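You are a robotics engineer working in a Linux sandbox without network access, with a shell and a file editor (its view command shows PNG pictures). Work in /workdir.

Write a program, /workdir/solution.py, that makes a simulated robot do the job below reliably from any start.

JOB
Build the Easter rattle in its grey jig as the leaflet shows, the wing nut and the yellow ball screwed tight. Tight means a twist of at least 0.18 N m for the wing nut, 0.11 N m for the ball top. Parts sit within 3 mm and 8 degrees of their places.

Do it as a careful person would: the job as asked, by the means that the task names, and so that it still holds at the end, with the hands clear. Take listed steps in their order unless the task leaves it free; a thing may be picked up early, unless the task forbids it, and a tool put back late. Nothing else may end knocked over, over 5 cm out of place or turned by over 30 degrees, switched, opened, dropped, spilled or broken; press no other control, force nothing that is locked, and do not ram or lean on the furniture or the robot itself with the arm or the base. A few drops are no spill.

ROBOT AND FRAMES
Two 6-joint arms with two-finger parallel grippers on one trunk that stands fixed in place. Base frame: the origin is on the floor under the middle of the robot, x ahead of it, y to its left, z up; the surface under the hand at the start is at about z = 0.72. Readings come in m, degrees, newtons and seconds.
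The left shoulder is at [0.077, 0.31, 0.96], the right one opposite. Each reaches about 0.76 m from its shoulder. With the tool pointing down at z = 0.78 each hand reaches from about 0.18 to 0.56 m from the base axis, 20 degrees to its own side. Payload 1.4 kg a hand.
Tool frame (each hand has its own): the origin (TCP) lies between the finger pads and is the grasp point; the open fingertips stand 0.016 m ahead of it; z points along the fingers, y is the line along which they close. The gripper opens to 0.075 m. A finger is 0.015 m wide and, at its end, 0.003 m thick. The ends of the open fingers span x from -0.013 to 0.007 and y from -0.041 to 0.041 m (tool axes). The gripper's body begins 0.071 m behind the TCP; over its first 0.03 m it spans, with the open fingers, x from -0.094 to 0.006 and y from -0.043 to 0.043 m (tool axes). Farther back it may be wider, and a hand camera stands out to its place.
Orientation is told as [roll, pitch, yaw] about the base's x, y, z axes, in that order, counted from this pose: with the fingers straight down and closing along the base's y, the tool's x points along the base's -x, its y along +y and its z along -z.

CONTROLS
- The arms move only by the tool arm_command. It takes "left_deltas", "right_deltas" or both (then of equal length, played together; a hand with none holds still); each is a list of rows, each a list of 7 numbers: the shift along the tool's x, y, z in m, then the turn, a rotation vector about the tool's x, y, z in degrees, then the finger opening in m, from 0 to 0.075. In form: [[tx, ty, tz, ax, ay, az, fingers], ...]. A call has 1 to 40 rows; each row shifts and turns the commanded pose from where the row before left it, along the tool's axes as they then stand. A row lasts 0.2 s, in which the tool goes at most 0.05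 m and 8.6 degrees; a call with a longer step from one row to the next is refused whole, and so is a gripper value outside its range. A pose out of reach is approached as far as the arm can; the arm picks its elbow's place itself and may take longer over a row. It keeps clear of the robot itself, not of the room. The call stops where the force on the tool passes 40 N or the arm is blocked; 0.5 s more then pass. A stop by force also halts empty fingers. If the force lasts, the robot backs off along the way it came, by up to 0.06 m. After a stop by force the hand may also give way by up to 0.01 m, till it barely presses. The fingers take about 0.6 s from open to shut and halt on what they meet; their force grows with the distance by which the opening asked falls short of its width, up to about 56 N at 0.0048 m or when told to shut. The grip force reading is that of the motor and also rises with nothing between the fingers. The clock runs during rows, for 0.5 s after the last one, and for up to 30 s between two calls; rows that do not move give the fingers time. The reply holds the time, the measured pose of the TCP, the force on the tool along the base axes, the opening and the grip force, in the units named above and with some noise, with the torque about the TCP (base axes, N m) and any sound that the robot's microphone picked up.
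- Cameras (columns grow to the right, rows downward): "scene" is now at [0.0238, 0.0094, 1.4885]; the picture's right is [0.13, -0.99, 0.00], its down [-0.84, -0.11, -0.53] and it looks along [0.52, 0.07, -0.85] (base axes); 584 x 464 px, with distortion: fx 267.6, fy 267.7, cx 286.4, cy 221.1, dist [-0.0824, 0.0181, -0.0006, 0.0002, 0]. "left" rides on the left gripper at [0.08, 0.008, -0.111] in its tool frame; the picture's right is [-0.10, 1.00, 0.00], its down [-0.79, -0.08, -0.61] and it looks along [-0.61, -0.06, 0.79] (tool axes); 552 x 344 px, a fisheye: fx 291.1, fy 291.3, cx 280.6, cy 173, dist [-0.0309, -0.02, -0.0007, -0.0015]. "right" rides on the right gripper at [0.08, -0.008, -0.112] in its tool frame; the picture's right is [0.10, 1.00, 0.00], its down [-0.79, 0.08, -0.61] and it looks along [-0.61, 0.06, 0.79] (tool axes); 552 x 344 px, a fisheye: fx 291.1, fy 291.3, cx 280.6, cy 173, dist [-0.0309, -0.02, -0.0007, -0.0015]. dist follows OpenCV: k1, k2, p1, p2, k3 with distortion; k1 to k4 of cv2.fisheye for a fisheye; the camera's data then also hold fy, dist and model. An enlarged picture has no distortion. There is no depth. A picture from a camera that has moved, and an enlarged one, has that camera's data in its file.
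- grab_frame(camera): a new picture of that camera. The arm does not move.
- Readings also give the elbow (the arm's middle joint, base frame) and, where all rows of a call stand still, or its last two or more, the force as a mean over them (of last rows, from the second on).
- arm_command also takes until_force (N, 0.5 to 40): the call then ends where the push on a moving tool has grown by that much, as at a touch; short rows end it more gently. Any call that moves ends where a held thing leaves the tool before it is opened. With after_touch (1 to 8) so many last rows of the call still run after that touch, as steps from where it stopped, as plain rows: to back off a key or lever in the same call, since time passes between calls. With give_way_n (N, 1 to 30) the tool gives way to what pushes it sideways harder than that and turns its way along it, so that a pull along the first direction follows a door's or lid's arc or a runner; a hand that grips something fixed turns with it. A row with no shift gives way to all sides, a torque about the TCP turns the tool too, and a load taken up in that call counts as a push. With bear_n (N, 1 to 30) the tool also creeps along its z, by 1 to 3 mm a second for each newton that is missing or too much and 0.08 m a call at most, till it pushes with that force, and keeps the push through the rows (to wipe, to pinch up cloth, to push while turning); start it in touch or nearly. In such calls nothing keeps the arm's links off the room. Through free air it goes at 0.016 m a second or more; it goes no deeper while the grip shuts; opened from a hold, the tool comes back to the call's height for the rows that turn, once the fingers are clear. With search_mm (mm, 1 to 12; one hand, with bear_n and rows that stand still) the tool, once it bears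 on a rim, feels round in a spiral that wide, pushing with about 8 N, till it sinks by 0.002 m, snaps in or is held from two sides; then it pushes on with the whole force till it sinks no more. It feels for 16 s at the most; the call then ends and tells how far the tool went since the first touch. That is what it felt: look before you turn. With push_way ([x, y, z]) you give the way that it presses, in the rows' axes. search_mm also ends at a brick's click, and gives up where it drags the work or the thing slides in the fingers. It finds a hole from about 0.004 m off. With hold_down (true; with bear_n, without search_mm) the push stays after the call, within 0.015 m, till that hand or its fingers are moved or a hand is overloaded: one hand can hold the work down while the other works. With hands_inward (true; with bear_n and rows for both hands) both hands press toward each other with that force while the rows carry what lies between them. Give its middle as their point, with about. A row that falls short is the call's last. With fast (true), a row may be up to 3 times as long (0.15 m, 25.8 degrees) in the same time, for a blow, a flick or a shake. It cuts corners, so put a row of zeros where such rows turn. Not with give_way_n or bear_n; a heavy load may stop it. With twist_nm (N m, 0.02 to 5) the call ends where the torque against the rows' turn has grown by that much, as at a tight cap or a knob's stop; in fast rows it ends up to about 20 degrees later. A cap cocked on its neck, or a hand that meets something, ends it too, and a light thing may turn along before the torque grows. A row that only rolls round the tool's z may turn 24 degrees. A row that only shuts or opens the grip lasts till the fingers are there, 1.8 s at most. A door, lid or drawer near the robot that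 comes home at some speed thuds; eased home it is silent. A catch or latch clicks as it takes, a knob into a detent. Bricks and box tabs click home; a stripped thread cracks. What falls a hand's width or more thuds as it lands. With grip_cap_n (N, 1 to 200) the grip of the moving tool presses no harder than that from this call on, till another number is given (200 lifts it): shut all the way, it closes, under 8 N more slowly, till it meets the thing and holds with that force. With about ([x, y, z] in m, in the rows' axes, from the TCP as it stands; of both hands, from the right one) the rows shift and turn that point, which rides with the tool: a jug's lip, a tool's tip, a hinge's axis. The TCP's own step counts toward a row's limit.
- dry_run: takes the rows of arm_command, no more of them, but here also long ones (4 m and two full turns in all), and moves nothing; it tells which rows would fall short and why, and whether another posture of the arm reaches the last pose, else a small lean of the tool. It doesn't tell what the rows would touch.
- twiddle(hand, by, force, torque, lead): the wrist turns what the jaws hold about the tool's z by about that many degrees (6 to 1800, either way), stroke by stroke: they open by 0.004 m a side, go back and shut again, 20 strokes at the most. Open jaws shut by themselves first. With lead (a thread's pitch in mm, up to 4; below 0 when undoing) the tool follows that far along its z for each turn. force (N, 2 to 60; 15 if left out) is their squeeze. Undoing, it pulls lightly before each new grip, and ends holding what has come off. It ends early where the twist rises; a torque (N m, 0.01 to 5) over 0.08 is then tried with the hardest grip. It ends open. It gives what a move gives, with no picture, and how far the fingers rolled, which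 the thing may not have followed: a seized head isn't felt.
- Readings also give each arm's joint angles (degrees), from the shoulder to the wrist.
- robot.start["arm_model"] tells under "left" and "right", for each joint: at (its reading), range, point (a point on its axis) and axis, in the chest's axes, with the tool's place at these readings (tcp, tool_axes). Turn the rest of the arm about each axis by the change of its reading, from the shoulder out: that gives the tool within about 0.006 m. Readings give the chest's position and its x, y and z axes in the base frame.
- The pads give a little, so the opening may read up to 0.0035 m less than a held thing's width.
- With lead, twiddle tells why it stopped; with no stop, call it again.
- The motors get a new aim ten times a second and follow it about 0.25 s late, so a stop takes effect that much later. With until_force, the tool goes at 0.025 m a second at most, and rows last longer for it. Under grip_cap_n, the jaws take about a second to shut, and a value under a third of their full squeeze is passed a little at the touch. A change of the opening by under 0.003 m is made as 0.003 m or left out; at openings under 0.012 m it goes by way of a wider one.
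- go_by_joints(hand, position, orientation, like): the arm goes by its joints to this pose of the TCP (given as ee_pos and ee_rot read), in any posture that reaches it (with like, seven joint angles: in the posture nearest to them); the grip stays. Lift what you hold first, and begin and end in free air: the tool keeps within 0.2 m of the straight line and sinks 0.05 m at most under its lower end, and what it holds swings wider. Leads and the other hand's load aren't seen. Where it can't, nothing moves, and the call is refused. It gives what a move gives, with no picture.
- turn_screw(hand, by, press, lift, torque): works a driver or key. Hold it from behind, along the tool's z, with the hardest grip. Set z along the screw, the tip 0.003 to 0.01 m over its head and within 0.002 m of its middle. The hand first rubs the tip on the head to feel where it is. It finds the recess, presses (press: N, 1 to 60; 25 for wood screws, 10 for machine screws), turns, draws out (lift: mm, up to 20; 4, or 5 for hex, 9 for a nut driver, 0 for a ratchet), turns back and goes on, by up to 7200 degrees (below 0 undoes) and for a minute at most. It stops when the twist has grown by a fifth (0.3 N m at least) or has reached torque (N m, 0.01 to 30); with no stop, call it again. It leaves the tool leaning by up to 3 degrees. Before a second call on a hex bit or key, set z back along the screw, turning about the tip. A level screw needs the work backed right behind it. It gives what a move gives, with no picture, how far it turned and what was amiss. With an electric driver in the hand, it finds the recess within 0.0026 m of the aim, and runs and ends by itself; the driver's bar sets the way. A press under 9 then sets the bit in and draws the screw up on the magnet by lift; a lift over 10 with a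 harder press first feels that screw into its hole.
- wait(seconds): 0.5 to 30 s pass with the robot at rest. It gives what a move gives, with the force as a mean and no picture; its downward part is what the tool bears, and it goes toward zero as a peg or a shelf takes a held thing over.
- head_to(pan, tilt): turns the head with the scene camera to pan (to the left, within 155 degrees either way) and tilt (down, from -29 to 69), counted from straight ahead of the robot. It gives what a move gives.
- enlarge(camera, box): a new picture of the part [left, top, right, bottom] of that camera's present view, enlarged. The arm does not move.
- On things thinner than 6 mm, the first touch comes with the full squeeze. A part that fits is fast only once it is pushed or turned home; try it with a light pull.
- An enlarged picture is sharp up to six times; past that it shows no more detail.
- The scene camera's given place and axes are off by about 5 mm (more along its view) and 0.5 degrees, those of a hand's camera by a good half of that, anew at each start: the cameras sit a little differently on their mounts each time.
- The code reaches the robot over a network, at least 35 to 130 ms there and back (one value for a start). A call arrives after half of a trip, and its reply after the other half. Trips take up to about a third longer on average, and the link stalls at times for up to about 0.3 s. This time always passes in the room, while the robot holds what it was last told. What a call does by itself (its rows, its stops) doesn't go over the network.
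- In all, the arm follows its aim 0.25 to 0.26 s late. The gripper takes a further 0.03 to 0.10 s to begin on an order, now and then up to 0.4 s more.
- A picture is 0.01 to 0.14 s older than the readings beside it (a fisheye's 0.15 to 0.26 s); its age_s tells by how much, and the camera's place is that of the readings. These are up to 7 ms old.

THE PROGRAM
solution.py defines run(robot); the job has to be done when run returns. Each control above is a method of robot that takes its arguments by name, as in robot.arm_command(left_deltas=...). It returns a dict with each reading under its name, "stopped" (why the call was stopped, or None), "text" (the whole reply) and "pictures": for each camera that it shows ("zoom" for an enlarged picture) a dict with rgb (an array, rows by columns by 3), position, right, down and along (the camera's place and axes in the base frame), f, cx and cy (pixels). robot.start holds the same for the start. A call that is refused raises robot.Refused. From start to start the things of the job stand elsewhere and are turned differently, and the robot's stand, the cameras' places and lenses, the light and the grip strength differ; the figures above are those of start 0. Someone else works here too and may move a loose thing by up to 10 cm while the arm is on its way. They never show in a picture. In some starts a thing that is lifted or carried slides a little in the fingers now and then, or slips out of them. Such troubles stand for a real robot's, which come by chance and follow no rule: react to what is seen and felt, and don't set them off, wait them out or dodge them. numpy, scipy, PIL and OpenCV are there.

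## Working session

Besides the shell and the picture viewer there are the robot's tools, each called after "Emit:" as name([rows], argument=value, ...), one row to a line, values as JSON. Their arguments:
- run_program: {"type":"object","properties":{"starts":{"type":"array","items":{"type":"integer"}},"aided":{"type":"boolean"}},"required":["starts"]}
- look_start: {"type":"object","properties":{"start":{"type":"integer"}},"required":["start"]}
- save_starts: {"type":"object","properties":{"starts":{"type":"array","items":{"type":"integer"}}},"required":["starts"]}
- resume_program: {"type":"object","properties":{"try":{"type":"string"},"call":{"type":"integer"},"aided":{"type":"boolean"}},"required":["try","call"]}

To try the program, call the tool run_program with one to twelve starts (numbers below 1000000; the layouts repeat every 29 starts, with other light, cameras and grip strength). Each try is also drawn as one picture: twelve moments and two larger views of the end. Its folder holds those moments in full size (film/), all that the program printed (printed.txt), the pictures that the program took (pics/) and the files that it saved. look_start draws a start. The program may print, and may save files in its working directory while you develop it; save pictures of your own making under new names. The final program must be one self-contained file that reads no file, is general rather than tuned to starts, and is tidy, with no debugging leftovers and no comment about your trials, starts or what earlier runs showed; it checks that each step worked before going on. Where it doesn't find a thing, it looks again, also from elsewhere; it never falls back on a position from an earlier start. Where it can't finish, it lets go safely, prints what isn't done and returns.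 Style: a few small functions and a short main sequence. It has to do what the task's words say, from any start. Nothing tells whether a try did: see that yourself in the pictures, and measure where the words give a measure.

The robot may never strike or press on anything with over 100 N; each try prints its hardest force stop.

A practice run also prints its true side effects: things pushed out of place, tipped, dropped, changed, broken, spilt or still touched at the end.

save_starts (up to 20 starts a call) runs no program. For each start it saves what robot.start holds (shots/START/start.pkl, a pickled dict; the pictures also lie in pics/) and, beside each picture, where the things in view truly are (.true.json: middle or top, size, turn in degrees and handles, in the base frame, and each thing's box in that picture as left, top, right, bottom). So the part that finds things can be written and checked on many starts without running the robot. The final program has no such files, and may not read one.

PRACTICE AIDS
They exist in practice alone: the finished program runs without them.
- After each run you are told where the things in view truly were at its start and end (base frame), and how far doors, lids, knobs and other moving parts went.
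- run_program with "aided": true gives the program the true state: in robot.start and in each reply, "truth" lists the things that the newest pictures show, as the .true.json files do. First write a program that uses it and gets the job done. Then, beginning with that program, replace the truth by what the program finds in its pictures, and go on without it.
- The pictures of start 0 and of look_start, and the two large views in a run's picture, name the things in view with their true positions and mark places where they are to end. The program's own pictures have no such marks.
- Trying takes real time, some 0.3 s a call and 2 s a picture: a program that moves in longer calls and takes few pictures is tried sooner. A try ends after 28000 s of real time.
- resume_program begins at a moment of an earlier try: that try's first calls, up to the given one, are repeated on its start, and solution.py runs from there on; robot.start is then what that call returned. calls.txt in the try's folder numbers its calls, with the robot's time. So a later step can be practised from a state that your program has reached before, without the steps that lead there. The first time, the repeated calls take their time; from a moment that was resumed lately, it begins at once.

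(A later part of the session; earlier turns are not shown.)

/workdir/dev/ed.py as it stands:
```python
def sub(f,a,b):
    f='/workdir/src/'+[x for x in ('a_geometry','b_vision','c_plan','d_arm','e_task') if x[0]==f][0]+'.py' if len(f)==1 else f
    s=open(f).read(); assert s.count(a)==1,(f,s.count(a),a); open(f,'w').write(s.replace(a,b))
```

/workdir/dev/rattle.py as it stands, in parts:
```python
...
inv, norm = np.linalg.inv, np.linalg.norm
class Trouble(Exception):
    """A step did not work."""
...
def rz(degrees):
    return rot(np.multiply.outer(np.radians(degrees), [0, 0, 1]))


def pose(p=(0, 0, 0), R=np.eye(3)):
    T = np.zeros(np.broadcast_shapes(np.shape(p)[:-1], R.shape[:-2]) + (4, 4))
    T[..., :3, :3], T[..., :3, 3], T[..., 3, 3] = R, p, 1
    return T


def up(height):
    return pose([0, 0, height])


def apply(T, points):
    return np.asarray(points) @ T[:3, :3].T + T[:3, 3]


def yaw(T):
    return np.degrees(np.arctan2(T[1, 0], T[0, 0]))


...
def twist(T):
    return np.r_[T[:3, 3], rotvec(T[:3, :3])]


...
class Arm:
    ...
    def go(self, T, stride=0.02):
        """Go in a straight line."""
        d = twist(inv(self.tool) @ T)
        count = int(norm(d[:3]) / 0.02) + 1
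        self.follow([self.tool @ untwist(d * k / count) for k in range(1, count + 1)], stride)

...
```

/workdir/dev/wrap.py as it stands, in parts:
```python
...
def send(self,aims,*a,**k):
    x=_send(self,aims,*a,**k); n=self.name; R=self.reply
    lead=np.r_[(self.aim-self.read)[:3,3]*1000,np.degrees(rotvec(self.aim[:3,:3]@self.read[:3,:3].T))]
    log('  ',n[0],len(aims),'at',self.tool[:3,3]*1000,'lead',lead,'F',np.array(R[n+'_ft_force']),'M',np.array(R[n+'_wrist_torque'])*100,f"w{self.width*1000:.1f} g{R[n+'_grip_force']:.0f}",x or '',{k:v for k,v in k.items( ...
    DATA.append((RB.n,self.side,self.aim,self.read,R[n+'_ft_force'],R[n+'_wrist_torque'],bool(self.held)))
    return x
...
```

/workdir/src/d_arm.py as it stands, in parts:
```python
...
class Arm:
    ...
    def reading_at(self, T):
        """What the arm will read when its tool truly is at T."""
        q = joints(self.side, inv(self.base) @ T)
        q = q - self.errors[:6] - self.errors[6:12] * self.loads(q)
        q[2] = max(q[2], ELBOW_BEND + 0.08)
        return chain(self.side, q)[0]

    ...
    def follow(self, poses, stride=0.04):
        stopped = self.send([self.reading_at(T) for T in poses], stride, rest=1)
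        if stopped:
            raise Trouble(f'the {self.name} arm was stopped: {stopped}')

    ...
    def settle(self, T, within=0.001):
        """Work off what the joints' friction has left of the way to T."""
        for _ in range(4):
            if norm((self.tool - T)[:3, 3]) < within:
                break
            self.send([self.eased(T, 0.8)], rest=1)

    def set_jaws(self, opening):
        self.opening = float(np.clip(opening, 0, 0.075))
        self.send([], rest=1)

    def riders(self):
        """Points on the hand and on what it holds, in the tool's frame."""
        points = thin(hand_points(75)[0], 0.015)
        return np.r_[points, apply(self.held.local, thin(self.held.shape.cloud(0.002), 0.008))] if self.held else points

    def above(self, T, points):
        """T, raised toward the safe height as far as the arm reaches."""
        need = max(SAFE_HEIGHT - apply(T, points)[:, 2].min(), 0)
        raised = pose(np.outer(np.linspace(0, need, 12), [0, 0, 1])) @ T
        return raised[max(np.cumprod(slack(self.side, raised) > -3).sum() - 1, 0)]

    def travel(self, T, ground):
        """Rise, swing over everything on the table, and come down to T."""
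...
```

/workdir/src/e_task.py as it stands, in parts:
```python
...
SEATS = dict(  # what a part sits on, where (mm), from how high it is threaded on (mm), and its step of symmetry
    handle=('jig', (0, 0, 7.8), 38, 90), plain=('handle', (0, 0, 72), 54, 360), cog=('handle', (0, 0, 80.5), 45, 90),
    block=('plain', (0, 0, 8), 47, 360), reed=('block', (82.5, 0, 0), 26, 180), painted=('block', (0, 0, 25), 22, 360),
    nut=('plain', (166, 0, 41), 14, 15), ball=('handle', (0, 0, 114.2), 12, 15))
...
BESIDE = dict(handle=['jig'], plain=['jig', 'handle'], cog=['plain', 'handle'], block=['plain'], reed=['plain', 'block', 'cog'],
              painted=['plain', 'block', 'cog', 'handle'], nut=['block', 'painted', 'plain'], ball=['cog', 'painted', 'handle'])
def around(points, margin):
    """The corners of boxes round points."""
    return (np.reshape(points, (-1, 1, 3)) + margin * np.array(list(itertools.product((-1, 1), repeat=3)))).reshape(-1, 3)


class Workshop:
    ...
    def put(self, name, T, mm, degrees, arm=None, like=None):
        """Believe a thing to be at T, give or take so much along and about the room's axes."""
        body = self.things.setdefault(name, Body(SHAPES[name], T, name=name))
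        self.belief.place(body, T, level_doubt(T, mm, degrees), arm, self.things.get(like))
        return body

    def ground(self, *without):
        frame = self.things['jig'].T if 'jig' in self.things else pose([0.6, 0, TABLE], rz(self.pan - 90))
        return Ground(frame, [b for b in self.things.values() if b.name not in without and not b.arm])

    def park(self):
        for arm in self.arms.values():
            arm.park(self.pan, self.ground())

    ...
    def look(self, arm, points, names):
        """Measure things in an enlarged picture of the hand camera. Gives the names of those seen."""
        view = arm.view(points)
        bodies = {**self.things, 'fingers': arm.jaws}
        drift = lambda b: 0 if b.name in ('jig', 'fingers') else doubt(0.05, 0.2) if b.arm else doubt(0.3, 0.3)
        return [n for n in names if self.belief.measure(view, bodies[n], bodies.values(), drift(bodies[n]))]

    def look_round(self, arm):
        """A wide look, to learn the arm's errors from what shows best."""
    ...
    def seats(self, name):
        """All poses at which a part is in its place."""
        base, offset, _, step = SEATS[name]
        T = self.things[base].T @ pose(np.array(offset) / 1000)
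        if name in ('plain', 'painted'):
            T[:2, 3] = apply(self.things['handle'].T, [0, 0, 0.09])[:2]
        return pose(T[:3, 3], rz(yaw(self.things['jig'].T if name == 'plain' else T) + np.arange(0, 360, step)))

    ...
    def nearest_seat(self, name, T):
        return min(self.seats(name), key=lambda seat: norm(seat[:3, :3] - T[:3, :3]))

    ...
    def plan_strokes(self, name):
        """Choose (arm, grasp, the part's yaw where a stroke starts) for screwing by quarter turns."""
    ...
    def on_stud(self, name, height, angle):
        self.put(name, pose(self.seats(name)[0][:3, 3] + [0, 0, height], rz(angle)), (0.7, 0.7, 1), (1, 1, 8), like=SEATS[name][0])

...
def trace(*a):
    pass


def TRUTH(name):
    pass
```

```bash
cd /workdir; cat src/c_plan.py src/d_arm.py
```

```text
# ---------------------------------------------------------------- planning grasps

WORK_AREA = np.c_[oblong(-0.46, 0.58, -0.25, 0.2), np.zeros(4)]  # in the jig's frame
SAFE_HEIGHT = TABLE + 0.17
PAD = np.array([0.0025, 0, 0.012])  # the point of the finger pads that is laid on a grip point


class Ground:
    """Height maps of what stands on the table, widened for each class of hand points."""
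    CLEARANCES = ((2, 0.0008), (2, 0.003), (7, 0.005))  # sideways in mm, upward in m

    def __init__(self, frame, bodies, surroundings=True):
        self.back = pose([0.6, 0.5, 0]) @ inv(frame)
        height = np.zeros((1400, 900), np.float32)
        if surroundings:
            height[1160:, 300:] = 0.14
            height = np.maximum(height, np.float32(np.clip((np.arange(900) - 650) * 0.004, 0, 0.3)))
        for body in bodies:
            i, j, z = self.cells(self.back @ body.T, body.shape.cloud(0.0012))
            np.maximum.at(height, (i, j), np.float32(z))
        self.maps = np.array([cv2.dilate(height, np.ones((2 * r + 1, 2 * r + 1))) + lift for r, lift in self.CLEARANCES])

    @staticmethod
    def cells(T, points):
        x, y, z = np.moveaxis(np.float32(T[..., :3, :3]) @ np.float32(points.T) + np.float32(T[..., :3, 3:]), -2, 0)
        return np.int32(x * 1000).clip(0, 1399), np.int32(y * 1000).clip(0, 899), z

    def room(self, T, points, classes):
        """The least height to spare under points that ride with each of the poses T."""
        i, j, z = self.cells(self.back @ T, points)
        return (z - self.maps[classes, i, j]).min(-1)

    def admits(self, tools, widths, extra):
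        """Whether the hand is clear at each tool pose, with its jaws wider than the grip by extra (mm)."""
        clear = np.zeros(len(tools), bool)
        for width in np.unique(widths):
            for k in np.array_split(np.flatnonzero(widths == width), len(tools) // 500 + 1):
                clear[k] = self.room(tools[k], *hand_points(min(width + extra, 75))) > 0
        return clear


def grip_points(name):
    """Where to grip a part: (x, z, direction of closing, width, cost), in mm and degrees."""
    if name in ('plain', 'painted'):
        return [(x, z, 90, 40, abs(x - 80) / 40 + max(z - 4, 0) / 5) for x in range(20, 160, 15) for z in (4, 5.7, 7.2)]
    if name == 'handle':
        return [(0, z, a, w, c) for z, w, c in ((36, 22, 1), (50, 22, 0), (58, 22, 0.2), (92, 10, 1.5)) for a in (0, 90)]
    if name == 'cog':
        return [(0, z, a, 44, z / 20) for z in (10, 15, 19) for a in np.arange(22.5, 180, 45)]
    if name == 'block':
        return [(x, z, 90, 40, abs(x - 150) / 20 + z / 20) for x in (138, 150, 162) for z in (12, 18)]
    if name == 'reed':
        return [(x, z, 90, 3, abs(x) / 30 + z / 20) for x in (-30, -15, 0, 15) for z in (12, 17)]
    if name == 'nut':
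        return [(0, 12, 0, 32, 0), (0, 10, 0, 32, 0.2), (0, 8, 90, 13, 1)]
    return [(0, 11, a, 30, 0) for a in range(0, 180, 15)]


@functools.lru_cache(None)
def grasps(name):
    """All tool poses in a part's frame that grip it, with their widths and costs."""
    tools, widths, costs = [], [], []
    for x, z, closing, width, cost in grip_points(name):
        R = np.concatenate([rz(closing + flip) @ ry(np.arange(0, 360, 5)) for flip in (-90, 90)])
        tools.append(pose(np.array([x, 0, z]) / 1000 - R @ PAD, R))
        widths += [width] * len(R)
        costs += [cost] * len(R)
    return np.concatenate(tools), np.array(widths), np.array(costs, float)


def strain(side, tools):
    """A cost for tool poses that lean far or come near a joint limit; infinite out of reach."""
    spare = slack(side, tools)
    lean = np.degrees(np.arccos(-tools[..., 2, 2].clip(-1, 1)))
    backward = np.degrees(np.arcsin(tools[..., 2, 0].clip(0, 1)))
    cost = ((lean - 15) / 30) ** 2 + backward / 20 + np.maximum(15 - spare, 0) / 8
    return np.where((spare > 0) & (lean < 80), cost, np.inf)


def grasp_costs(side, name, poses, ground, among=None):
    """The cost of each grasp for holding a part at all these poses; the first is where the jaws work."""
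    tools, widths, _ = grasps(name)
    cost = np.full(len(tools), np.inf)
    k = np.flatnonzero((poses[0] @ tools)[:, 2, 2] < -0.17) if among is None else among
    cost[k] = np.max([strain(side, T @ tools[k]) for T in poses], axis=0)
    for T, extra in [(poses[0], 12), (poses[0], 1), *[(T, 12) for T in poses[2:]]]:
        k = np.flatnonzero(np.isfinite(cost))
        cost[k[~ground.admits(T @ tools[k], widths[k], extra)]] = np.inf
    return cost


@functools.lru_cache(None)
def clear_of_itself(name):
    """Which grasps keep the hand off the rest of the part."""
    tools, widths, _ = grasps(name)
    cloud = SHAPES[name].cloud(0.002)
    clear = np.ones(len(tools), bool)
    for k, (T, width) in enumerate(zip(inv(tools), widths)):
        x, y, z = apply(T, cloud).T * 1000
        in_palm = (z < -55) & (x < 13) & (x > -102) & (abs(y) < 50)
        in_finger = (abs(y) > width / 2 + 1.5) & (z < 17) & (x < 8) & (x > z - 23)
        at_camera = norm([x - 87, y, z + 120], axis=0) < 30
        clear[k] = not (in_palm | in_finger | at_camera).any()
    return clear


def stopovers(name, jig):
    """Poses on the table in front of the jig at which a part can be set down to be gripped anew."""
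    shape = SHAPES[name]
    leans = [rx(a) for a in (0, 10, -10, 20, -20)] if name == 'nut' else [np.eye(3)]
    poses = []
    for lean, yaw in itertools.product(leans, rz(np.arange(0, 360, 15))):
        T = resting(shape, yaw @ lean, np.zeros(2), 0)
        front = apply(T, shape.corners)[:, 1].min()
        poses += [jig @ pose([x, y, 0]) @ T for x in np.arange(-0.24, 0.45, 0.04) for y in (-0.18, -0.14, -0.1)
                  if y + front > -0.22]
    return np.array(poses)


def best_stopover(name, jig, ground, fetch, deliver):
    """The cheapest (side, grasp, pose) for setting a part down between a grasp of fetch and one of deliver."""
    tools, widths, _ = grasps(name)
    spots, shape = stopovers(name, jig), SHAPES[name]
    footprint = thin(shape.cloud(0.002), 0.005)
    raised = up(0.0065) @ spots
    spots = spots[np.all([ground.room(pose(d) @ raised, footprint, 2) > 0
                          for d in ([.01, .01, 0], [-.01, .01, 0], [.01, -.01, 0], [-.01, -.01, 0])], axis=0)]
    bare = Ground(jig, [], surroundings=False)

    def options(costs):
        """For each spot the best cost, side and grasp."""
        best = np.tile([np.inf, 0, 0], (len(spots), 1))
        for height in np.unique(spots[:, 2].round(4), axis=0):
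            rows = np.flatnonzero((spots[:, 2].round(4) == height).all(1))
            for side, cost in costs.items():
                k = np.flatnonzero(np.isfinite(cost))
                k = k[bare.admits(spots[rows[0]] @ tools[k], widths[k], 12)]
                k = k[np.argsort(cost[k] + RANDOM.random(len(k)))[:25]]
                if len(k):
                    at = spots[rows, None] @ tools[k]
                    total = cost[k] + np.maximum(strain(side, at), strain(side, up(0.04) @ at))
                    found = np.c_[total.min(1), np.full(len(rows), side), k[total.argmin(1)]]
                    best[rows] = np.where(found[:, :1] < best[rows, :1], found, best[rows])
        return best

    first, second = options(fetch), options(deliver)
    total = first[:, 0] + np.minimum(second[:, 0], 50 + 10 * RANDOM.random(len(spots))) + 20 * (1 - spots[:, 2, 2])
    for n in np.argsort(total)[:np.isfinite(total).sum()]:
        k = np.int32([first[n, 2], second[n, 2]] if np.isfinite(second[n, 0]) else [first[n, 2]])
        if ground.admits(spots[n] @ tools[k], widths[k], 14).all():
            return total[n], int(first[n, 1]), k[0], spots[n]
    return np.inf, 0, 0, None


# ---------------------------------------------------------------- the arms

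def tool_reading(reply, name):
    return pose(reply[name + '_ee_pos'], Rotation.from_euler('xyz', reply[name + '_ee_rot'], True).as_matrix() @ DOWN)


def camera_pose(picture):
    return pose(picture['position'], rot(rotvec(np.c_[picture['right'], picture['down'], picture['along']])))


def enlarged(robot, name, camera, points):
    """An enlarged picture of the part of a camera's view that holds these points."""
    lens, P = camera.lens, apply(inv(camera.T), points)
    off_axis = np.arctan2(norm(P[:, :2], axis=1), P[:, 2])[:, None]
    r = off_axis if lens['model'] == 'fisheye' else np.tan(off_axis.clip(0, 1))
    uv = lens['f'] * unit(P[:, :2]) * r * (1 + lens['dist'][0] * r ** 2 + lens['dist'][1] * r ** 4) + (lens['cx'], lens['cy'])
    size = np.array(lens['rgb'].shape[1::-1])
    lo = uv.min(0).clip(0, size - 60)
    hi = uv.max(0).clip(lo + 60, size)
    return robot.enlarge(camera=name, box=[int(v) for v in (*lo, *hi)])['pictures']['zoom']


def rows_along(aim, poses, opening, stride=0.04):
    """Rows, rounded as the robot rounds them, that lead from the aim through the poses; and the aim at their end."""
    rows = []
    for T in poses:
        d = twist(inv(aim) @ T)
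        count = max(int(np.ceil(max(norm(d[:3]) / stride, np.degrees(norm(d[3:])) / 8.2))), 1)
        for left in range(count, 0, -1):
            d = twist(inv(aim) @ T) / left
            shift, turn = d[:3].round(4), np.degrees(d[3:]).round(2)
            rows.append([*shift.tolist(), *turn.tolist(), opening])
            aim = aim @ pose(shift, rot(np.radians(turn)))
    return rows, aim


class Arm:
    """An arm: `aim` is the commanded pose, `read` the reading, and `tool` the believed true pose.

    Its errors are six joint offsets, six joints' give under gravity, and a shift and turn of its base.
    """

    def __init__(self, robot, name, belief):
        self.robot, self.name, self.side, self.belief = robot, name, SIDES[name], belief
        self.errors, self.held, self.opening = np.zeros(16), None, 0.075
        self.reply = robot.start
        self.mount = inv(tool_reading(robot.start, name)) @ camera_pose(robot.start['pictures'][name])
        self.camera = Body(None, self.mount, self)
        self.camera.lens = robot.start['pictures'][name]
        belief.enrol(self.camera, doubt(3.5, 0.3))
        belief.enrol(self, self.first_doubt())
        self.aim = self.read = tool_reading(robot.start, name)
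        self.correct(0)

    def first_doubt(self):
        """The joints may be off by degrees, yet over the table the fingertips are off by millimetres only."""
        information = np.diag(np.r_[np.radians([1, 1, 1.3, 2, 2, 2, 0.01, 0.2, 0.3, 0.8, 0.8, 0.8]), [0.003] * 3, 0.005] ** -2)
        for x, y in ((0.35, 0), (0.35, 0.4), (0.52, 0.2)):
            self.read = pose([x, y * self.side, 0.8], ry(-25) @ DOWN)
            self.correct(0)
            shift = (adjoint(pose(-self.read[:3, 3])) @ self.motion())[:3]
            information += shift.T @ shift / 0.01 ** 2
        return inv(information)

    @property
    def width(self):
        return self.reply[self.name + '_width']

    @property
    def jaws(self):
        return Body(fingers(round(self.width * 1000, 1)), np.eye(4), self, 'fingers')

    @property
    def base(self):
        return pose(self.errors[12:15], rot([0, 0, self.errors[15]]))

    def loads(self, q):
        """The torque of the arm's weight on each joint."""
        T, points, axes = chain(self.side, q)
        places = [points[1], points[1:3].mean(0), points[2:4].mean(0), points[3], points[5], apply(T, [-0.03, 0, -0.1])]
        weights = np.outer([0, 1.4, 1.0, 0.4, 0.4, 0.8], [0, 0, -9.81])
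        return np.array([np.cross(places[j:] - points[j], weights[j:]).sum(0) @ axes[j] for j in range(6)])

    def correct(self, d):
        self.errors = self.errors + d
        q = joints(self.side, self.read)
        self.load = self.loads(q)
        T, self.points, self.axes = chain(self.side, q + self.errors[:6] + self.errors[6:12] * self.load)
        self.tool = self.base @ T

    def motion(self):
        turns = np.c_[np.cross(self.points, self.axes), self.axes].T
        return np.c_[turns, turns * self.load, np.eye(6)[:, [0, 1, 2, 5]]]

    def reading_at(self, T):
        """What the arm will read when its tool truly is at T."""
        q = joints(self.side, inv(self.base) @ T)
        q = q - self.errors[:6] - self.errors[6:12] * self.loads(q)
        q[2] = max(q[2], ELBOW_BEND + 0.08)
        return chain(self.side, q)[0]

    def note(self, read):
        """Take a new reading; the farther the arm went, the less its errors are known."""
        d = twist(inv(self.read) @ read)
        way = min(norm(d[:3]) / 0.15 + norm(d[3:]), 1.5)
        self.belief.loosen(self, np.diag(np.r_[np.radians([0.1] * 3 + [0.2] * 3), np.zeros(10)] ** 2) * (way + 0.03))
        self.read = read
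        self.correct(0)

    def send(self, aims, stride=0.04, rest=0, **options):
        """Lead the aim through poses. Tells why the robot stopped early, if it did."""
        rows, self.aim = rows_along(self.aim, aims, self.opening, stride)
        rows += [[0] * 6 + [self.opening]] * rest
        for k in range(0, len(rows), 40):
            self.reply = self.robot.arm_command(**{self.name + '_deltas': rows[k:k + 40]}, **options)
            self.note(tool_reading(self.reply, self.name))
            if self.reply['stopped']:
                self.aim = self.read
                return self.reply['stopped']

    def follow(self, poses, stride=0.04):
        stopped = self.send([self.reading_at(T) for T in poses], stride, rest=1)
        if stopped:
            raise Trouble(f'the {self.name} arm was stopped: {stopped}')

    def go(self, T, stride=0.02):
        """Go in a straight line."""
        d = twist(inv(self.tool) @ T)
        count = int(norm(d[:3]) / 0.02) + 1
        self.follow([self.tool @ untwist(d * k / count) for k in range(1, count + 1)], stride)

    def eased(self, T, gain=1.0):
        """The aim that takes up the way from the tool to T, but leads the arm by a few mm only."""
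        lead = twist(inv(self.read) @ self.aim) + gain * twist(inv(self.read) @ self.reading_at(T))
        shift = self.read[:3, :3] @ lead[:3]
        shift = np.r_[shift[:2] * min(1, 0.004 / (norm(shift[:2]) + 1e-9)), shift[2].clip(-0.009, 0.009)]
        return pose(shift) @ self.read @ pose(R=rot(lead[3:] * min(1, 0.04 / (norm(lead[3:]) + 1e-9))))

    def settle(self, T, within=0.001):
        """Work off what the joints' friction has left of the way to T."""
        for _ in range(4):
            if norm((self.tool - T)[:3, 3]) < within:
                break
            self.send([self.eased(T, 0.8)], rest=1)

    def set_jaws(self, opening):
        self.opening = float(np.clip(opening, 0, 0.075))
        self.send([], rest=1)

    def riders(self):
        """Points on the hand and on what it holds, in the tool's frame."""
        points = thin(hand_points(75)[0], 0.015)
        return np.r_[points, apply(self.held.local, thin(self.held.shape.cloud(0.002), 0.008))] if self.held else points

    def above(self, T, points):
        """T, raised toward the safe height as far as the arm reaches."""
        need = max(SAFE_HEIGHT - apply(T, points)[:, 2].min(), 0)
        raised = pose(np.outer(np.linspace(0, need, 12), [0, 0, 1])) @ T
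        return raised[max(np.cumprod(slack(self.side, raised) > -3).sum() - 1, 0)]

    def travel(self, T, ground):
        """Rise, swing over everything on the table, and come down to T."""
        points = self.riders()
        start, end = self.above(self.tool, points), self.above(T, points)
        a, b = joints(self.side, start), joints(self.side, end)
        share = np.linspace(0, 1, int(np.degrees(abs(b - a).max()) / 6) + 3)
        for tuck in np.radians([0, 15, 30, 45]):
            path = []
            for q in a + np.outer(share, b - a) + np.outer(np.sin(np.pi * share), [0, -0.6, 1, -0.4, 0, 0]) * tuck:
                while apply(chain(self.side, q)[0], points)[:, 2].min() < SAFE_HEIGHT - 0.001:
                    q[1] -= 0.02
                path.append(chain(self.side, q)[0])
            if ground.room(np.array(path), points, 2).min() > 0.01:
                break
        self.go(start)
        self.follow([*path[:1] * 2, *path, *path[-1:], end])
        self.go(T)

    def park(self, pan, ground):
        """Leave the work area and the head camera's view."""
        R = rz(55 * self.side + pan / 2)
        T = pose([0.06, 0.3 * self.side, 0.97] + 0.25 * R[:, 0], R @ DOWN)
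        if norm((self.tool - T)[:3, 3]) > 0.04:
            self.travel(T, ground)

    def view(self, points):
        picture = enlarged(self.robot, self.name, self.camera, points)
        self.note(camera_pose(picture) @ inv(self.mount))
        return View([picture], self.camera)
```

```bash
cd /workdir; cat src/e_task.py; cat solution.py; cat dev/wrap.py; cat dev/lv.py dev/ck.py
```

```text
# ---------------------------------------------------------------- the job

ORDER = ('handle', 'plain', 'cog', 'block', 'reed', 'painted', 'nut', 'ball')
SEATS = dict(  # what a part sits on, where (mm), from how high it is threaded on (mm), and its step of symmetry
    handle=('jig', (0, 0, 7.8), 38, 90), plain=('handle', (0, 0, 72), 54, 360), cog=('handle', (0, 0, 80.5), 45, 90),
    block=('plain', (0, 0, 8), 47, 360), reed=('block', (82.5, 0, 0), 26, 180), painted=('block', (0, 0, 25), 22, 360),
    nut=('plain', (166, 0, 41), 14, 15), ball=('handle', (0, 0, 114.2), 12, 15))
TIGHT = dict(nut=0.18, ball=0.11)
IN_RACK = dict(handle=pose([-0.06, 0.02, 0.006]), reed=pose([0.035, 0.03, 0.021]))
BESIDE = dict(handle=['jig'], plain=['jig', 'handle'], cog=['plain', 'handle'], block=['plain'], reed=['plain', 'block', 'cog'],
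              painted=['plain', 'block', 'cog', 'handle'], nut=['block', 'painted', 'plain'], ball=['cog', 'painted', 'handle'])


def around(points, margin):
    """The corners of boxes round points."""
    return (np.reshape(points, (-1, 1, 3)) + margin * np.array(list(itertools.product((-1, 1), repeat=3)))).reshape(-1, 3)


class Workshop:
    """The robot with what it knows of the table."""

    def __init__(self, robot):
        self.robot, self.belief = robot, Belief()
        self.arms = {side: Arm(robot, name, self.belief) for name, side in SIDES.items()}
        self.head = Body(None, camera_pose(robot.start['pictures']['scene']))
        self.head.lens = robot.start['pictures']['scene']
        self.belief.enrol(self.head, doubt((5, 5, 8), 0.5))
        self.pan = robot.start['head pan, tilt'][0]
        self.things, self.done = {}, []

    # ------------------------------------------------------------ knowing where things are

    def put(self, name, T, mm, degrees, arm=None, like=None):
        """Believe a thing to be at T, give or take so much along and about the room's axes."""
        body = self.things.setdefault(name, Body(SHAPES[name], T, name=name))
        self.belief.place(body, T, level_doubt(T, mm, degrees), arm, self.things.get(like))
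        return body

    def ground(self, *without):
        frame = self.things['jig'].T if 'jig' in self.things else pose([0.6, 0, TABLE], rz(self.pan - 90))
        return Ground(frame, [b for b in self.things.values() if b.name not in without and not b.arm])

    def park(self):
        for arm in self.arms.values():
            arm.park(self.pan, self.ground())

    def head_view(self, area, columns, rows):
        """The head camera's view of a rectangle on the table, from several enlarged pictures."""
        steps = np.array([(area[3] - area[2]) / columns, (area[1] - area[2]) / rows])
        tiles = [area[2] + (oblong(0, 1, 0, 1) + at) @ steps for at in np.ndindex(columns, rows)]
        return View([enlarged(self.robot, 'scene', self.head, around(tile, 0.015)) for tile in tiles], self.head)

    def search(self, view, name, area):
        """Look for a thing all over an area. Tells whether it was found."""
        self.things.pop(name, None)
        known = list(self.things.values())
        step, span = dict(jig=(5, 360), plain=(6, 360), painted=(6, 360), rack=(6, 180), rest=(8, 180),
                          cog=(11.25, 90), ball=(360, 360)).get(name, (15, 360))
        turns = rz(np.arange(0, span, step)) @ (FACING if name == 'nut' else np.eye(3))
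        z = TABLE + dict(painted=0.014, plain=0.007).get(name, 0)
        S = doubt((10, 3, 6), (12, 4, 3)) if name == 'plain' else None
        best = (0, None)
        for colour, body in candidates(view, name, turns, z, coloured(view, name, area, known))[:6]:
            edges, d, _ = locate(view, body, level_doubt(body.T, (3, 3, 2), (1, 1, step / 2)) if S is None else S, known)
            best = max(best, (colour ** 0.5 * max(edges, 0) ** 2, body.moved(d).T), key=lambda b: b[0])
        self.score = best[0]
        if best[0] < 0.12:
            return False
        if name == 'plain':
            body = self.put(name, best[1], 4, 2)
        else:
            R = min(turns, key=lambda R: norm(R - best[1][:3, :3]))
            R = rot(rotvec(best[1][:3, :3] @ R.T) * [0, 0, 1]) @ R
            middle = apply(best[1], SHAPES[name].middle)
            T = resting(SHAPES[name], R, middle, z)
            T = resting(SHAPES[name], R, view.on_level(view.pixels(middle), apply(T, SHAPES[name].middle)[2]), z)
            body = self.put(name, T, (6, 6, 0.2), (0.1, 0.1, 2))
        return self.belief.measure(view, body, known)

    def search_rack(self, view):
        """The handle and the reed stand in the rack, whichever way round that lies."""
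        names = [n for n in IN_RACK if n not in self.things]
        S, known = doubt((1.5, 1.5, 1), 1), list(self.things.values())
        ways = [self.things['rack'].T @ pose(R=R) for R in rz([0, 180])]
        rack = max(ways, key=lambda T: sum(locate(view, Body(SHAPES[n], T @ IN_RACK[n]), S, known)[0] for n in names))
        for name in names:
            if not self.belief.measure(view, self.put(name, rack @ IN_RACK[name], (1.5, 1.5, 0.3), 0.7, like='rack'), known):
                del self.things[name]

    def survey(self):
        """Find the jig and everything that lies loose, with the arms out of the way."""
        self.park()
        if 'jig' not in self.things:
            area = apply(pose([0.55, 0, TABLE], rz(self.pan - 90)), np.c_[oblong(-0.35, 0.35, -0.2, 0.2), np.zeros(4)])
            if not self.search(self.head_view(area, 2, 1), 'jig', area):
                raise Trouble('the jig was not found')
        area = apply(self.things['jig'].T, WORK_AREA)
        view = self.head_view(area, 4, 2)
        self.things = {n: b for n, b in self.things.items() if n in ('jig', *self.done)}
        self.belief.measure(view, self.things['jig'], self.things.values())
        for name in ('painted', 'block', 'ball', 'rack', 'plain', 'rest', 'cog', 'nut'):
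            if name not in self.done and self.search(view, name, area) and name == 'rack':
                self.search_rack(view)
        return view

    def look(self, arm, points, names):
        """Measure things in an enlarged picture of the hand camera. Gives the names of those seen."""
        view = arm.view(points)
        bodies = {**self.things, 'fingers': arm.jaws}
        drift = lambda b: 0 if b.name in ('jig', 'fingers') else doubt(0.05, 0.2) if b.arm else doubt(0.3, 0.3)
        return [n for n in names if self.belief.measure(view, bodies[n], bodies.values(), drift(bodies[n]))]

    def look_round(self, arm):
        """A wide look, to learn the arm's errors from what shows best."""
        view = arm.view(apply(arm.camera.T, around([0, 0, 0.2], 0.08)))
        bodies, built = [*self.things.values(), arm.jaws], [self.things[n] for n in self.done]
        showing = {b: len(outline(view, b, [o for o in bodies if o is not b])[0]) for b in bodies}
        showing[self.things['jig']] += sum(showing.pop(b) for b in built)
        for body in sorted(showing, key=lambda b: (not b.arm, -showing[b])):
            if showing[body] > 40:
                self.belief.measure(view, body, bodies, fixed=built if body.name == 'jig' else ())

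    def seats(self, name):
        """All poses at which a part is in its place."""
        base, offset, _, step = SEATS[name]
        T = self.things[base].T @ pose(np.array(offset) / 1000)
        if name in ('plain', 'painted'):
            T[:2, 3] = apply(self.things['handle'].T, [0, 0, 0.09])[:2]
        return pose(T[:3, 3], rz(yaw(self.things['jig'].T if name == 'plain' else T) + np.arange(0, 360, step)))

    # ------------------------------------------------------------ moving parts

    def plan(self, name):
        """Choose (arm, grasp, pose to take the part to, whether that is its seat)."""
        T, ground = self.things[name].T, self.ground(name)
        own = np.where(clear_of_itself(name), grasps(name)[2], np.inf)
        fetch = {s: own + grasp_costs(s, name, [T, up(0.04) @ T], ground) for s in self.arms}
        seats, entry = self.seats(name), up(SEATS[name][2] / 1000 + 0.006)
        turning = [pose(R=rz(a)) for a in (-45, -90)] if name in TIGHT else []
        at_seat = {s: np.array([grasp_costs(s, name, [G, entry @ G, *[G @ t for t in turning]], ground) for G in seats])
                   for s in self.arms}
        cost, side = min(((fetch[s] + at_seat[s]).min(), s) for s in self.arms)
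        if cost > 6:
            deliver = {s: own + at_seat[s].min(0) for s in self.arms}
            other, first, k, spot = best_stopover(name, self.things['jig'].T, ground, fetch, deliver)
            if other < cost:
                return self.arms[first], k, spot, False
        if not np.isfinite(cost):
            raise Trouble(f'no grasp reaches the {name}')
        seat, k = np.unravel_index((fetch[side] + at_seat[side]).argmin(), at_seat[side].shape)
        return self.arms[side], k, seats[seat], True

    def pick(self, arm, name, k):
        part, grasp, width = self.things[name], grasps(name)[0][k], grasps(name)[1][k] / 1000
        self.arms[-arm.side].park(self.pan, self.ground())
        arm.opening = min(width + 0.024, 0.075)
        arm.travel(arm.above(up(0.04) @ part.T @ grasp, np.array([[0, 0, -0.08]])), self.ground())
        self.look_round(arm)
        arm.opening = min(width + 0.012, 0.075)
        for height in (0.035, 0.015):
            arm.go(up(height) @ part.T @ grasp)
            self.belief.loosen(part, level_doubt(part.T, (1, 1, 0), (0, 0, 1)))
            if name not in self.look(arm, around(apply(part.T, part.shape.corners), 0.01), ['fingers', name]):
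                raise Trouble(f'the {name} is not where it was')
        arm.go(up(0.001) @ part.T @ grasp, 0.005)
        arm.settle(part.T @ grasp)
        arm.set_jaws(0)
        if not -0.005 < arm.width - width < 0.003:
            raise Trouble(f'the jaws missed the {name}')
        arm.held = self.put(name, part.T, 1.2, 1.5, arm, name)
        arm.go(up(0.035) @ arm.tool, 0.006)
        self.watch(arm)

    def watch(self, arm, *names):
        """Measure the held part, and these things beside it."""
        part = arm.held
        points = around(apply(part.T, part.shape.corners), 0.012)
        if part.name not in self.look(arm, points, [part.name, *names]):
            raise Trouble(f'the {part.name} does not show in the hand')

    def release(self, arm, mm, degrees):
        part, arm.held = arm.held, None
        self.put(part.name, part.T, mm, degrees, like=part.name)
        arm.set_jaws(max(arm.width + 0.013, 0.014))
        arm.go(up(0.03) @ arm.tool, 0.008)

    def set_down(self, arm, spot):
        """Set the held part down on the table."""
        part = arm.held
        arm.travel(up(0.025) @ spot @ inv(part.local), self.ground())
        self.look_round(arm)
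        self.watch(arm)
        arm.go(up(0.002) @ spot @ inv(part.local), 0.005)
        arm.settle(up(-0.001) @ spot @ inv(part.local))
        self.release(arm, 2, 3)

    def nearest_seat(self, name, T):
        return min(self.seats(name), key=lambda seat: norm(seat[:3, :3] - T[:3, :3]))

    def thread_on(self, arm, seat):
        """Lower the held part to its seat, looking and correcting on the way."""
        part = arm.held
        entry, floor = SEATS[part.name][2] / 1000, 0
        beside = BESIDE[part.name]
        arm.travel(arm.above(up(entry) @ seat @ inv(part.local), arm.riders()), self.ground())
        self.look_round(arm)
        arm.go(up(entry + 0.012) @ self.nearest_seat(part.name, seat) @ inv(part.local))
        height, waited = entry + 0.004, 0
        self.watch(arm, *beside)
        arm.go(up(height) @ self.nearest_seat(part.name, part.T) @ inv(part.local), 0.005)
        for _ in range(60):
            self.watch(arm, *beside)
            seat = self.nearest_seat(part.name, part.T)
            off = apply(part.T, part.shape.corners) - apply(seat, part.shape.corners)
            above, aside = off[:, 2].mean(), norm(off[:, :2], axis=1).max()
            trace('thread', part.name, above, aside, height, twist(inv(seat) @ part.T))
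            if above < floor + 0.001:
                return
            if above > height + 0.004:
                height, waited = above + 0.002, 0
            elif aside < 0.0009 or waited >= 3 or above < entry - 0.003:
                height, waited = max(height - 0.004, floor - 0.002), 0
            else:
                waited += 1
            arm.send([arm.eased(up(height) @ seat @ inv(part.local), 0.8)], rest=1)
        raise Trouble(f'the {part.name} does not go into its place')

    def plan_strokes(self, name):
        """Choose (arm, grasp, the part's yaw where a stroke starts) for screwing by quarter turns."""
        tools, widths, _ = grasps(name)
        among = np.flatnonzero((widths > 20) & (tools[:, 2, 2] < -0.5) & (tools[:, 2] @ np.r_[PAD, 1] < 0.0115))
        ground, options = self.ground(name), []
        for side, seat in itertools.product(self.arms, self.seats(name)):
            cost = grasp_costs(side, name, [seat, up(0.03) @ seat, *seat @ pose(R=rz([15, -30, -60, -90]))], ground, among)
            options.append((cost.min(), self.arms[side], tools[cost.argmin()], yaw(seat)))
        cost, *best = min(options, key=lambda option: option[0])
        if not np.isfinite(cost):
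            raise Trouble(f'no grasp turns the {name}')
        return best

    def inspect(self, arm, name):
        """Measure a part that is on the jig. Gives its shift and turn from its seat."""
        part = self.things[name]
        if name not in self.look(arm, around(apply(part.T, part.shape.corners), 0.02), [*BESIDE[name], name]):
            raise Trouble(f'the {name} does not show in its place')
        return twist(inv(self.nearest_seat(name, part.T)) @ part.T)

    def on_stud(self, name, height, angle):
        self.put(name, pose(self.seats(name)[0][:3, 3] + [0, 0, height], rz(angle)), (0.7, 0.7, 1), (1, 1, 8), like=SEATS[name][0])

    def screw(self, name, count=60, twist_nm=0.2):
        """Turn a part that sits on its stud, stroke by stroke, until it is tight."""
        part = self.things[name]
        arm, grasp, start = self.plan_strokes(name)
        tool = lambda angle, T=grasp: pose(part.T[:3, 3], rz(angle)) @ T
        self.arms[-arm.side].park(self.pan, self.ground())
        arm.opening = 0.048
        arm.travel(arm.above(tool(start), arm.riders()), self.ground())
        self.look_round(arm)
        arm.go(up(0.02) @ tool(start))
        for _ in range(count):
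            d = self.inspect(arm, name)
            angle = start + ((yaw(part.T) - start + 75) % 90 - 75 if name == 'nut' else 0)
            trace('stroke', name, d, round(angle - start), TRUTH(name))
            arm.go(tool(angle))
            arm.settle(tool(angle), 0.002)
            arm.set_jaws(0)
            grip = inv(tool(angle, np.eye(4))) @ arm.tool
            arc = np.linspace(angle, start - 90, 13)[1:]
            stopped = arm.send([up(-0.003) @ arm.reading_at(tool(a, grip)) for a in arc], rest=1, twist_nm=twist_nm)
            self.on_stud(name, d[2], yaw(part.T) + yaw(arm.tool @ inv(grip)) - angle)
            if stopped:
                trace('stop', arm.reply['text'])
                return arm
            arm.set_jaws(0.048)
            trace('  end', self.inspect(arm, name), twist(inv(tool(start - 90)) @ arm.tool))
            arm.follow([tool(a) for a in np.linspace(start - 90, start, 13)])


def trace(*a):
    pass


def TRUTH(name):
    pass
import sys
sys.path.insert(0,'/workdir/dev')
from wrap import *
import wrap
def run(robot):
    w,x=begin(robot,('014_start7',477))
    try:
        name='nut'; arm=w.arms[x['side']]
        arm.go(up(0.03)@arm.tool)
        w.on_stud('nut',0.006,yaw(w.things['nut'].T))
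        arm=w.screw('nut',40)
        save(w,'stopped',side=arm.side)
    except Exception: log(traceback.format_exc())
    dump()
"""dev wrapper: logging, overlays, checkpoints"""
import pickle,time,os,sys,traceback
import numpy as np,cv2
import rattle as r, dbg
from rattle import *
np.set_printoptions(precision=1,suppress=True,linewidth=220)
LOG=None
class Counted:
    def __init__(s,robot,n=0): s._r=robot; s.n=n; s.start=robot.start; s.Refused=robot.Refused; s.truth={}; s.t=0
    def __getattr__(s,k):
        f=getattr(s._r,k)
        def g(**a):
            s.n+=1; x=f(**a); s.t=x.get('time_s',s.t)
            for t in (x.get('truth') or []): s.truth[t['name']]=t
            s.last=x; return x
        return g
RB=None
def log(*a):
    global LOG
    if LOG is None: LOG=open('log.txt','a',buffering=1)
    print(f'[{RB.n} {RB.t:.0f}s]',*a,file=LOG)
def md(d): return np.r_[d[:3]*1000,np.degrees(d[3:])]
def trace(tag,*a): log(tag,*[md(x) if isinstance(x,np.ndarray) and x.shape==(6,) else round(x*1000,1) if isinstance(x,float) else x for x in a])
r.trace=trace
TN=dict(nut='wing nut',ball='ball top',handle='rattle handle',plain='plain cheek',cog='cog wheel',block='slotted end block',reed='wooden reed',painted='painted cheek')
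def TRUTH(n):
    t=RB.truth.get(TN[n]); return f"true {t['centre']} {t['yaw']} {t['tilt']}" if t else ''
r.TRUTH=TRUTH
SC=[];DATA=[]
import atexit
def dump(): pickle.dump(DATA,open('data.pkl','wb'))
_loc=r.locate
def locate(view,body,S,others):
    x=_loc(view,body,S,others); r._last=x; return x
r.locate=locate
_meas=Belief.measure
def measure(self,view,body,others,*a,**k):
    ok=_meas(self,view,body,others,*a,**k); s,d,_=r._last
    if s: SC.append(f"{body.name}{'' if ok else '!'} {s:.2f} {norm(d[:3])*1000:.1f}/{np.degrees(norm(d[3:])):.1f}")
    return ok
Belief.measure=measure
_view=Arm.view
def view(self,points):
    v=_view(self,points); r._view=v
    os.makedirs('lk',exist_ok=True)
    with open(f'lk/{RB.n}.pkl','wb') as f: P(f).dump((W,self.side,cv2.imencode('.jpg',v.rgb,[1,96])[1].tobytes(),v.f,v.c))
    return v
Arm.view=view
_look=Workshop.look
def look(self,arm,points,names,*a,**k):
    SC.clear(); x=_look(self,arm,points,names,*a,**k); v=r._view
    os.makedirs('ov',exist_ok=True)
    cv2.imwrite(f'ov/{RB.n:04d}.jpg',dbg.draw(v,[*self.things.values(),arm.jaws]),[1,90])
    log('  look',f'f{v.f:.0f}','; '.join(SC)); return x
Workshop.look=look
_send=Arm.send
def send(self,aims,*a,**k):
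    x=_send(self,aims,*a,**k); n=self.name; R=self.reply
    lead=np.r_[(self.aim-self.read)[:3,3]*1000,np.degrees(rotvec(self.aim[:3,:3]@self.read[:3,:3].T))]
    log('  ',n[0],len(aims),'at',self.tool[:3,3]*1000,'lead',lead,'F',np.array(R[n+'_ft_force']),'M',np.array(R[n+'_wrist_torque'])*100,f"w{self.width*1000:.1f} g{R[n+'_grip_force']:.0f}",x or '',{k:v for k,v in k.items() if k!='rest'} or '',R.get('sound') or '')
    DATA.append((RB.n,self.side,self.aim,self.read,R[n+'_ft_force'],R[n+'_wrist_torque'],bool(self.held)))
    return x
Arm.send=send
for nm in ('survey','plan','pick','set_down','thread_on','release','park','screw','check'):
    def mk(nm,f):
        def g(self,*a,**k):
            log('==',nm,*[x if isinstance(x,(str,int,np.integer)) else getattr(x,'name','') for x in a]); return f(self,*a,**k)
        return g
    if hasattr(Workshop,nm): setattr(Workshop,nm,mk(nm,getattr(Workshop,nm)))
_lr=Workshop.look_round
def look_round(self,arm):
    SC.clear(); x=_lr(self,arm); v=r._view; os.makedirs('ov',exist_ok=True)
    cv2.imwrite(f'ov/{RB.n:04d}.jpg',dbg.draw(v,[*self.things.values(),arm.jaws]),[1,90])
    log('  round','; '.join(SC)); return x
Workshop.look_round=look_round
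class P(pickle.Pickler):
    def persistent_id(s,o):
        if o is RB: return 'robot'
        if isinstance(o,np.ndarray) and o.dtype==np.uint8 and o.ndim==3: return o.shape
        if isinstance(o,Shape):
            for k,v in SHAPES.items():
                if v is o: return k
class U(pickle.Unpickler):
    def persistent_load(s,k): return RB if k=='robot' else np.zeros(k,np.uint8) if isinstance(k,tuple) else SHAPES[k]
def save(w,tag='',**extra):
    os.makedirs('ck',exist_ok=True)
    with open(f'ck/{RB.n}.pkl','wb') as f: P(f).dump((w,extra))
    log('CHECKPOINT',RB.n,tag)
def begin(robot,ck=None):
    global RB,W
    RB=Counted(robot,ck[1] if ck else 0)
    W,x=U(open(f'/workdir/runs/{ck[0]}/ck/{ck[1]}.pkl','rb')).load() if ck else (Workshop(RB),{})
    return W,x
"""compact log view: lv.py dir from to [mode]"""
import sys,re,glob
d=glob.glob(f'/workdir/runs/{sys.argv[1]}*')[0]; a,b=int(sys.argv[2]),int(sys.argv[3]); mode=sys.argv[4] if len(sys.argv)>4 else 'alt'
for l in open(d+'/log.txt'):
    m=re.match(r'\[(\d+) (\d+)s\] (.*)',l)
    if not m:
        if 'File' in l or 'Trouble' in l or 'Error' in l: print(l.rstrip()[:150])
        continue
    n=int(m[1]); t=m[3]
    if not a<=n<=b: continue
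    kind='a' if re.match(r'\s+[lr] \d',t) else 'l' if re.match(r'\s+(look|round)',t) else 'e' if t.startswith(('==','CHECK')) else 't'
    if kind in mode or kind=='e': print(n,re.sub(r'\[ +','[',re.sub(r' +',' ',t)).strip()[:230])
import wrap,glob,sys,pickle
from wrap import *
class R0: start=None; Refused=Exception
def load(run,n):
    wrap.RB=Counted(R0()); wrap.LOG=open('/dev/null','w')
    return U(open(glob.glob(f'/workdir/runs/{run}*')[0]+f'/ck/{n}.pkl','rb')).load()
def cks(run): return sorted(int(f.split('/')[-1][:-4]) for f in glob.glob(f'/workdir/runs/{run}*/ck/*.pkl'))
if __name__=='__main__':
  for run in sys.argv[1:]:
    for n in cks(run):
        w,x=load(run,n)
        for a in w.arms.values():
            if abs(a.read[1,3])<0.45: print(n,a.name[0],'tool-read',np.r_[(a.tool-a.read)[:3,3]*1000,np.degrees(rotvec(a.tool[:3,:3]@a.read[:3,:3].T))],'off',np.degrees(a.errors[:6]),'give',np.degrees(a.errors[7:11]),'base',a.errors[12:15]*1000,round(np.degrees(a.errors[15]),1),'cam',md(twist(inv(a.mount)@a.camera.local)),'jig',w.things['jig'].T[:3,3]*1000)
def lk(run,n):
    """state before look n, the arm, and the view"""
    wrap.RB=Counted(R0()); wrap.LOG=open('/dev/null','w')
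    w,side,jpg,f,c=U(open(glob.glob(f'/workdir/runs/{run}*')[0]+f'/lk/{n}.pkl','rb')).load()
    a=w.arms[side]; return w,a,View([dict(rgb=cv2.imdecode(np.frombuffer(jpg,np.uint8),1),f=f,cx=c[0],cy=c[1])],a.camera)
```

```bash
cd /workdir/dev; cat > /tmp/e.py <<'EOF'
from ed import sub
import re
s=open('/workdir/src/e_task.py').read()
i=s.index('    def inspect(self'); j=s.index('def trace(')
new='''    def on_stud(self, name, height, angle, degrees=8):
        T = pose(self.seats(name)[0][:3, 3] + [0, 0, np.clip(height, 0, THREAD[name] + 0.0005)], rz(angle))
        self.put(name, T, (0.5, 0.5, 0.6), (1, 1, degrees), like=SEATS[name][0])

    def inspect(self, arm, name):
        """Measure a part that is on the jig. Gives its shift and turn from its seat."""
        part = self.things[name]
        if name not in self.look(arm, around(apply(part.T, part.shape.corners), 0.02), [*BESIDE[name], name]):
            raise Trouble(f'the {name} does not show in its place')
        return twist(inv(self.nearest_seat(name, part.T)) @ part.T)

    def screw(self, name, count=60, twist_nm=0.2):
        """Turn a part that sits on its stud, stroke by stroke, until it is tight."""
        part = self.things[name]
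        arm, grasp, start = self.plan_strokes(name)
        tool = lambda angle, T=up(-0.0025) @ grasp: pose(part.T[:3, 3], rz(angle)) @ T
        self.arms[-arm.side].park(self.pan, self.ground())
        arm.opening = 0.048
        arm.travel(arm.above(tool(start), arm.riders()), self.ground())
        self.look_round(arm)
        arm.go(up(0.02) @ tool(start))
        self.on_stud(name, self.inspect(arm, name)[2], yaw(part.T))
        arm.go(tool(start))
        for _ in range(count):
            height = self.inspect(arm, name)[2]
            angle = start + ((yaw(part.T) - start + 75) % 90 - 75 if name == 'nut' else 0)
            trace('stroke', name, height, round(angle - start), TRUTH(name))
            SAVE(self, 'stroke', side=arm.side, grasp=grasp, start=start)
            arm.go(tool(angle))
            arm.settle(tool(angle), 0.002)
            arm.set_jaws(0)
            turned = 0
            if arm.width > 0.009:
                grip = inv(tool(angle, np.eye(4))) @ arm.tool
                arc = np.linspace(angle, start - 90, 13 if height > 0.0012 else 31)[1:]
                stopped = arm.send([up(-0.002) @ arm.reading_at(tool(a, grip)) for a in arc], rest=1, twist_nm=twist_nm)
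                turned = (yaw(arm.tool @ inv(grip)) - angle + 180) % 360 - 180
                trace('  turned', round(turned), twist(inv(grip) @ inv(tool(angle + turned, np.eye(4))) @ arm.tool))
                if stopped:
                    trace('stop', arm.reply['text'])
                    return arm
            self.on_stud(name, height + turned / 360 * 0.001, yaw(part.T) + turned, 8 if turned else 40)
            arm.set_jaws(0.048)
            arm.follow([tool(a) for a in np.linspace(angle + turned, start, 13)])


def SAVE(*a, **k):
    pass


'''
s=s[:i]+new+s[j:]
s=s.replace("TIGHT = dict(nut=0.18, ball=0.11)\n","TIGHT = dict(nut=0.18, ball=0.11)\nTHREAD = dict(nut=0.006, ball=0.006)\n")
open('/workdir/src/e_task.py','w').write(s)
EOF
python /tmp/e.py; echo "r.SAVE=save" >> wrap.py; python build.py; cat build.py; ls /workdir/runs; cat /workdir/solution.py | head -3; nproc
```

```text
import glob
open('/workdir/dev/rattle.py','w').write(''.join(open(f).read() for f in sorted(glob.glob('/workdir/src/[a-z]_*.py'))))
001_start0
003_start0
004_start0
005_start0
006_start1
006_start10
006_start12
006_start13
006_start2
006_start3
006_start4
006_start5
006_start6
006_start7
006_start8
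006_start9
007_start0
008_start0
009_start0
010_start7
011_start7
012_start7
013_start7
014_start7
015_start7
016_start7
import sys
sys.path.insert(0,'/workdir/dev')
from wrap import *
2Traceback (most recent call last):
  File "/tmp/e.py", line 1, in <module>
    from ed import sub
ModuleNotFoundError: No module named 'ed'
```

Emit:
resume_program(try="014_start7", call=477, aided=true)

```text
start 7: the program ran to its end; ended at 581 s after 53 calls; force stops 0; side effects: none; picture: runs/017_start7/film.png
truly, at the start (base frame, m): rattle handle middle [0.405, -0.107, 0.789], turned -97.0 degrees; plain cheek middle [0.54, 0.39, 0.756], turned 27.0 degrees; cog wheel middle [0.379, -0.002, 0.732], turned 46.0 degrees; slotted end block middle [0.483, 0.271, 0.733], turned 2.0 degrees; wooden reed middle [0.402, -0.202, 0.753], turned -97.0 degrees; painted cheek middle [0.387, 0.42, 0.738], turned -99.0 degrees; wing nut middle [0.338, 0.211, 0.727], turned 41.0 degrees; ball top middle [0.586, -0.09, 0.734], turned 65.0 degrees; rattle parts block middle [0.377, -0.164, 0.735], turned -97.0 degrees; cheek rest middle [0.431, 0.413, 0.727], turned -99.0 degrees
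truly, at the end (base frame, m): rattle handle middle [0.515, 0.12, 0.791], turned -90.0 degrees; plain cheek middle [0.515, 0.042, 0.827], turned -90.0 degrees; cog wheel middle [0.515, 0.119, 0.821], turned 0.0 degrees; slotted end block middle [0.516, -0.028, 0.821], turned -89.0 degrees; wooden reed middle [0.516, 0.04, 0.82], turned -90.0 degrees; painted cheek middle [0.515, 0.042, 0.837], turned -90.0 degrees; wing nut middle [0.515, -0.044, 0.855], turned -104.0 degrees; ball top middle [0.586, -0.09, 0.734], turned 65.0 degrees; rattle parts block middle [0.377, -0.162, 0.735], turned -97.0 degrees; candelabrum leaflet middle [0.781, -0.14, 0.853], turned 90.0 degrees; cheek rest middle [0.431, 0.413, 0.727], turned -99.0 degrees; cart wheel middle [0.56, -0.47, 0.769], turned -90.0 degrees; rattle leaflet middle [0.779, 0.31, 0.853], turned -90.0 degrees
```

```bash
cd /workdir/dev; PYTHONPATH=/workdir/dev python /tmp/e.py && python build.py && python -c "import wrap" && grep -c THREAD rattle.py; tail -3 wrap.py
```

```text
2
    W,x=U(open(f'/workdir/runs/{ck[0]}/ck/{ck[1]}.pkl','rb')).load() if ck else (Workshop(RB),{})
    return W,x
r.SAVE=save
```

Emit:
resume_program(try="014_start7", call=477, aided=true)

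```text
start 7: the program ran to its end; ended at 829 s after 182 calls; force stops 0; side effects: rattle nut is still touched; picture: runs/018_start7/film.png
truly, at the start (base frame, m): rattle handle middle [0.405, -0.107, 0.789], turned -97.0 degrees; plain cheek middle [0.54, 0.39, 0.756], turned 27.0 degrees; cog wheel middle [0.379, -0.002, 0.732], turned 46.0 degrees; slotted end block middle [0.483, 0.271, 0.733], turned 2.0 degrees; wooden reed middle [0.402, -0.202, 0.753], turned -97.0 degrees; painted cheek middle [0.387, 0.42, 0.738], turned -99.0 degrees; wing nut middle [0.338, 0.211, 0.727], turned 41.0 degrees; ball top middle [0.586, -0.09, 0.734], turned 65.0 degrees; rattle parts block middle [0.377, -0.164, 0.735], turned -97.0 degrees; cheek rest middle [0.431, 0.413, 0.727], turned -99.0 degrees
truly, at the end (base frame, m): rattle handle middle [0.515, 0.12, 0.791], turned -90.0 degrees; plain cheek middle [0.515, 0.042, 0.827], turned -90.0 degrees; cog wheel middle [0.514, 0.12, 0.821], turned 0.0 degrees; slotted end block middle [0.516, -0.028, 0.821], turned -90.0 degrees; wooden reed middle [0.516, 0.039, 0.82], turned -91.0 degrees; painted cheek middle [0.516, 0.042, 0.838], turned -89.0 degrees; wing nut middle [0.517, -0.044, 0.851], turned 104.0 degrees; ball top middle [0.586, -0.09, 0.734], turned 65.0 degrees; rattle parts block middle [0.377, -0.162, 0.735], turned -97.0 degrees; candelabrum leaflet middle [0.781, -0.14, 0.853], turned 90.0 degrees; cheek rest middle [0.431, 0.413, 0.727], turned -99.0 degrees; cart wheel middle [0.56, -0.47, 0.769], turned -90.0 degrees; rattle leaflet middle [0.779, 0.31, 0.853], turned -90.0 degrees
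```

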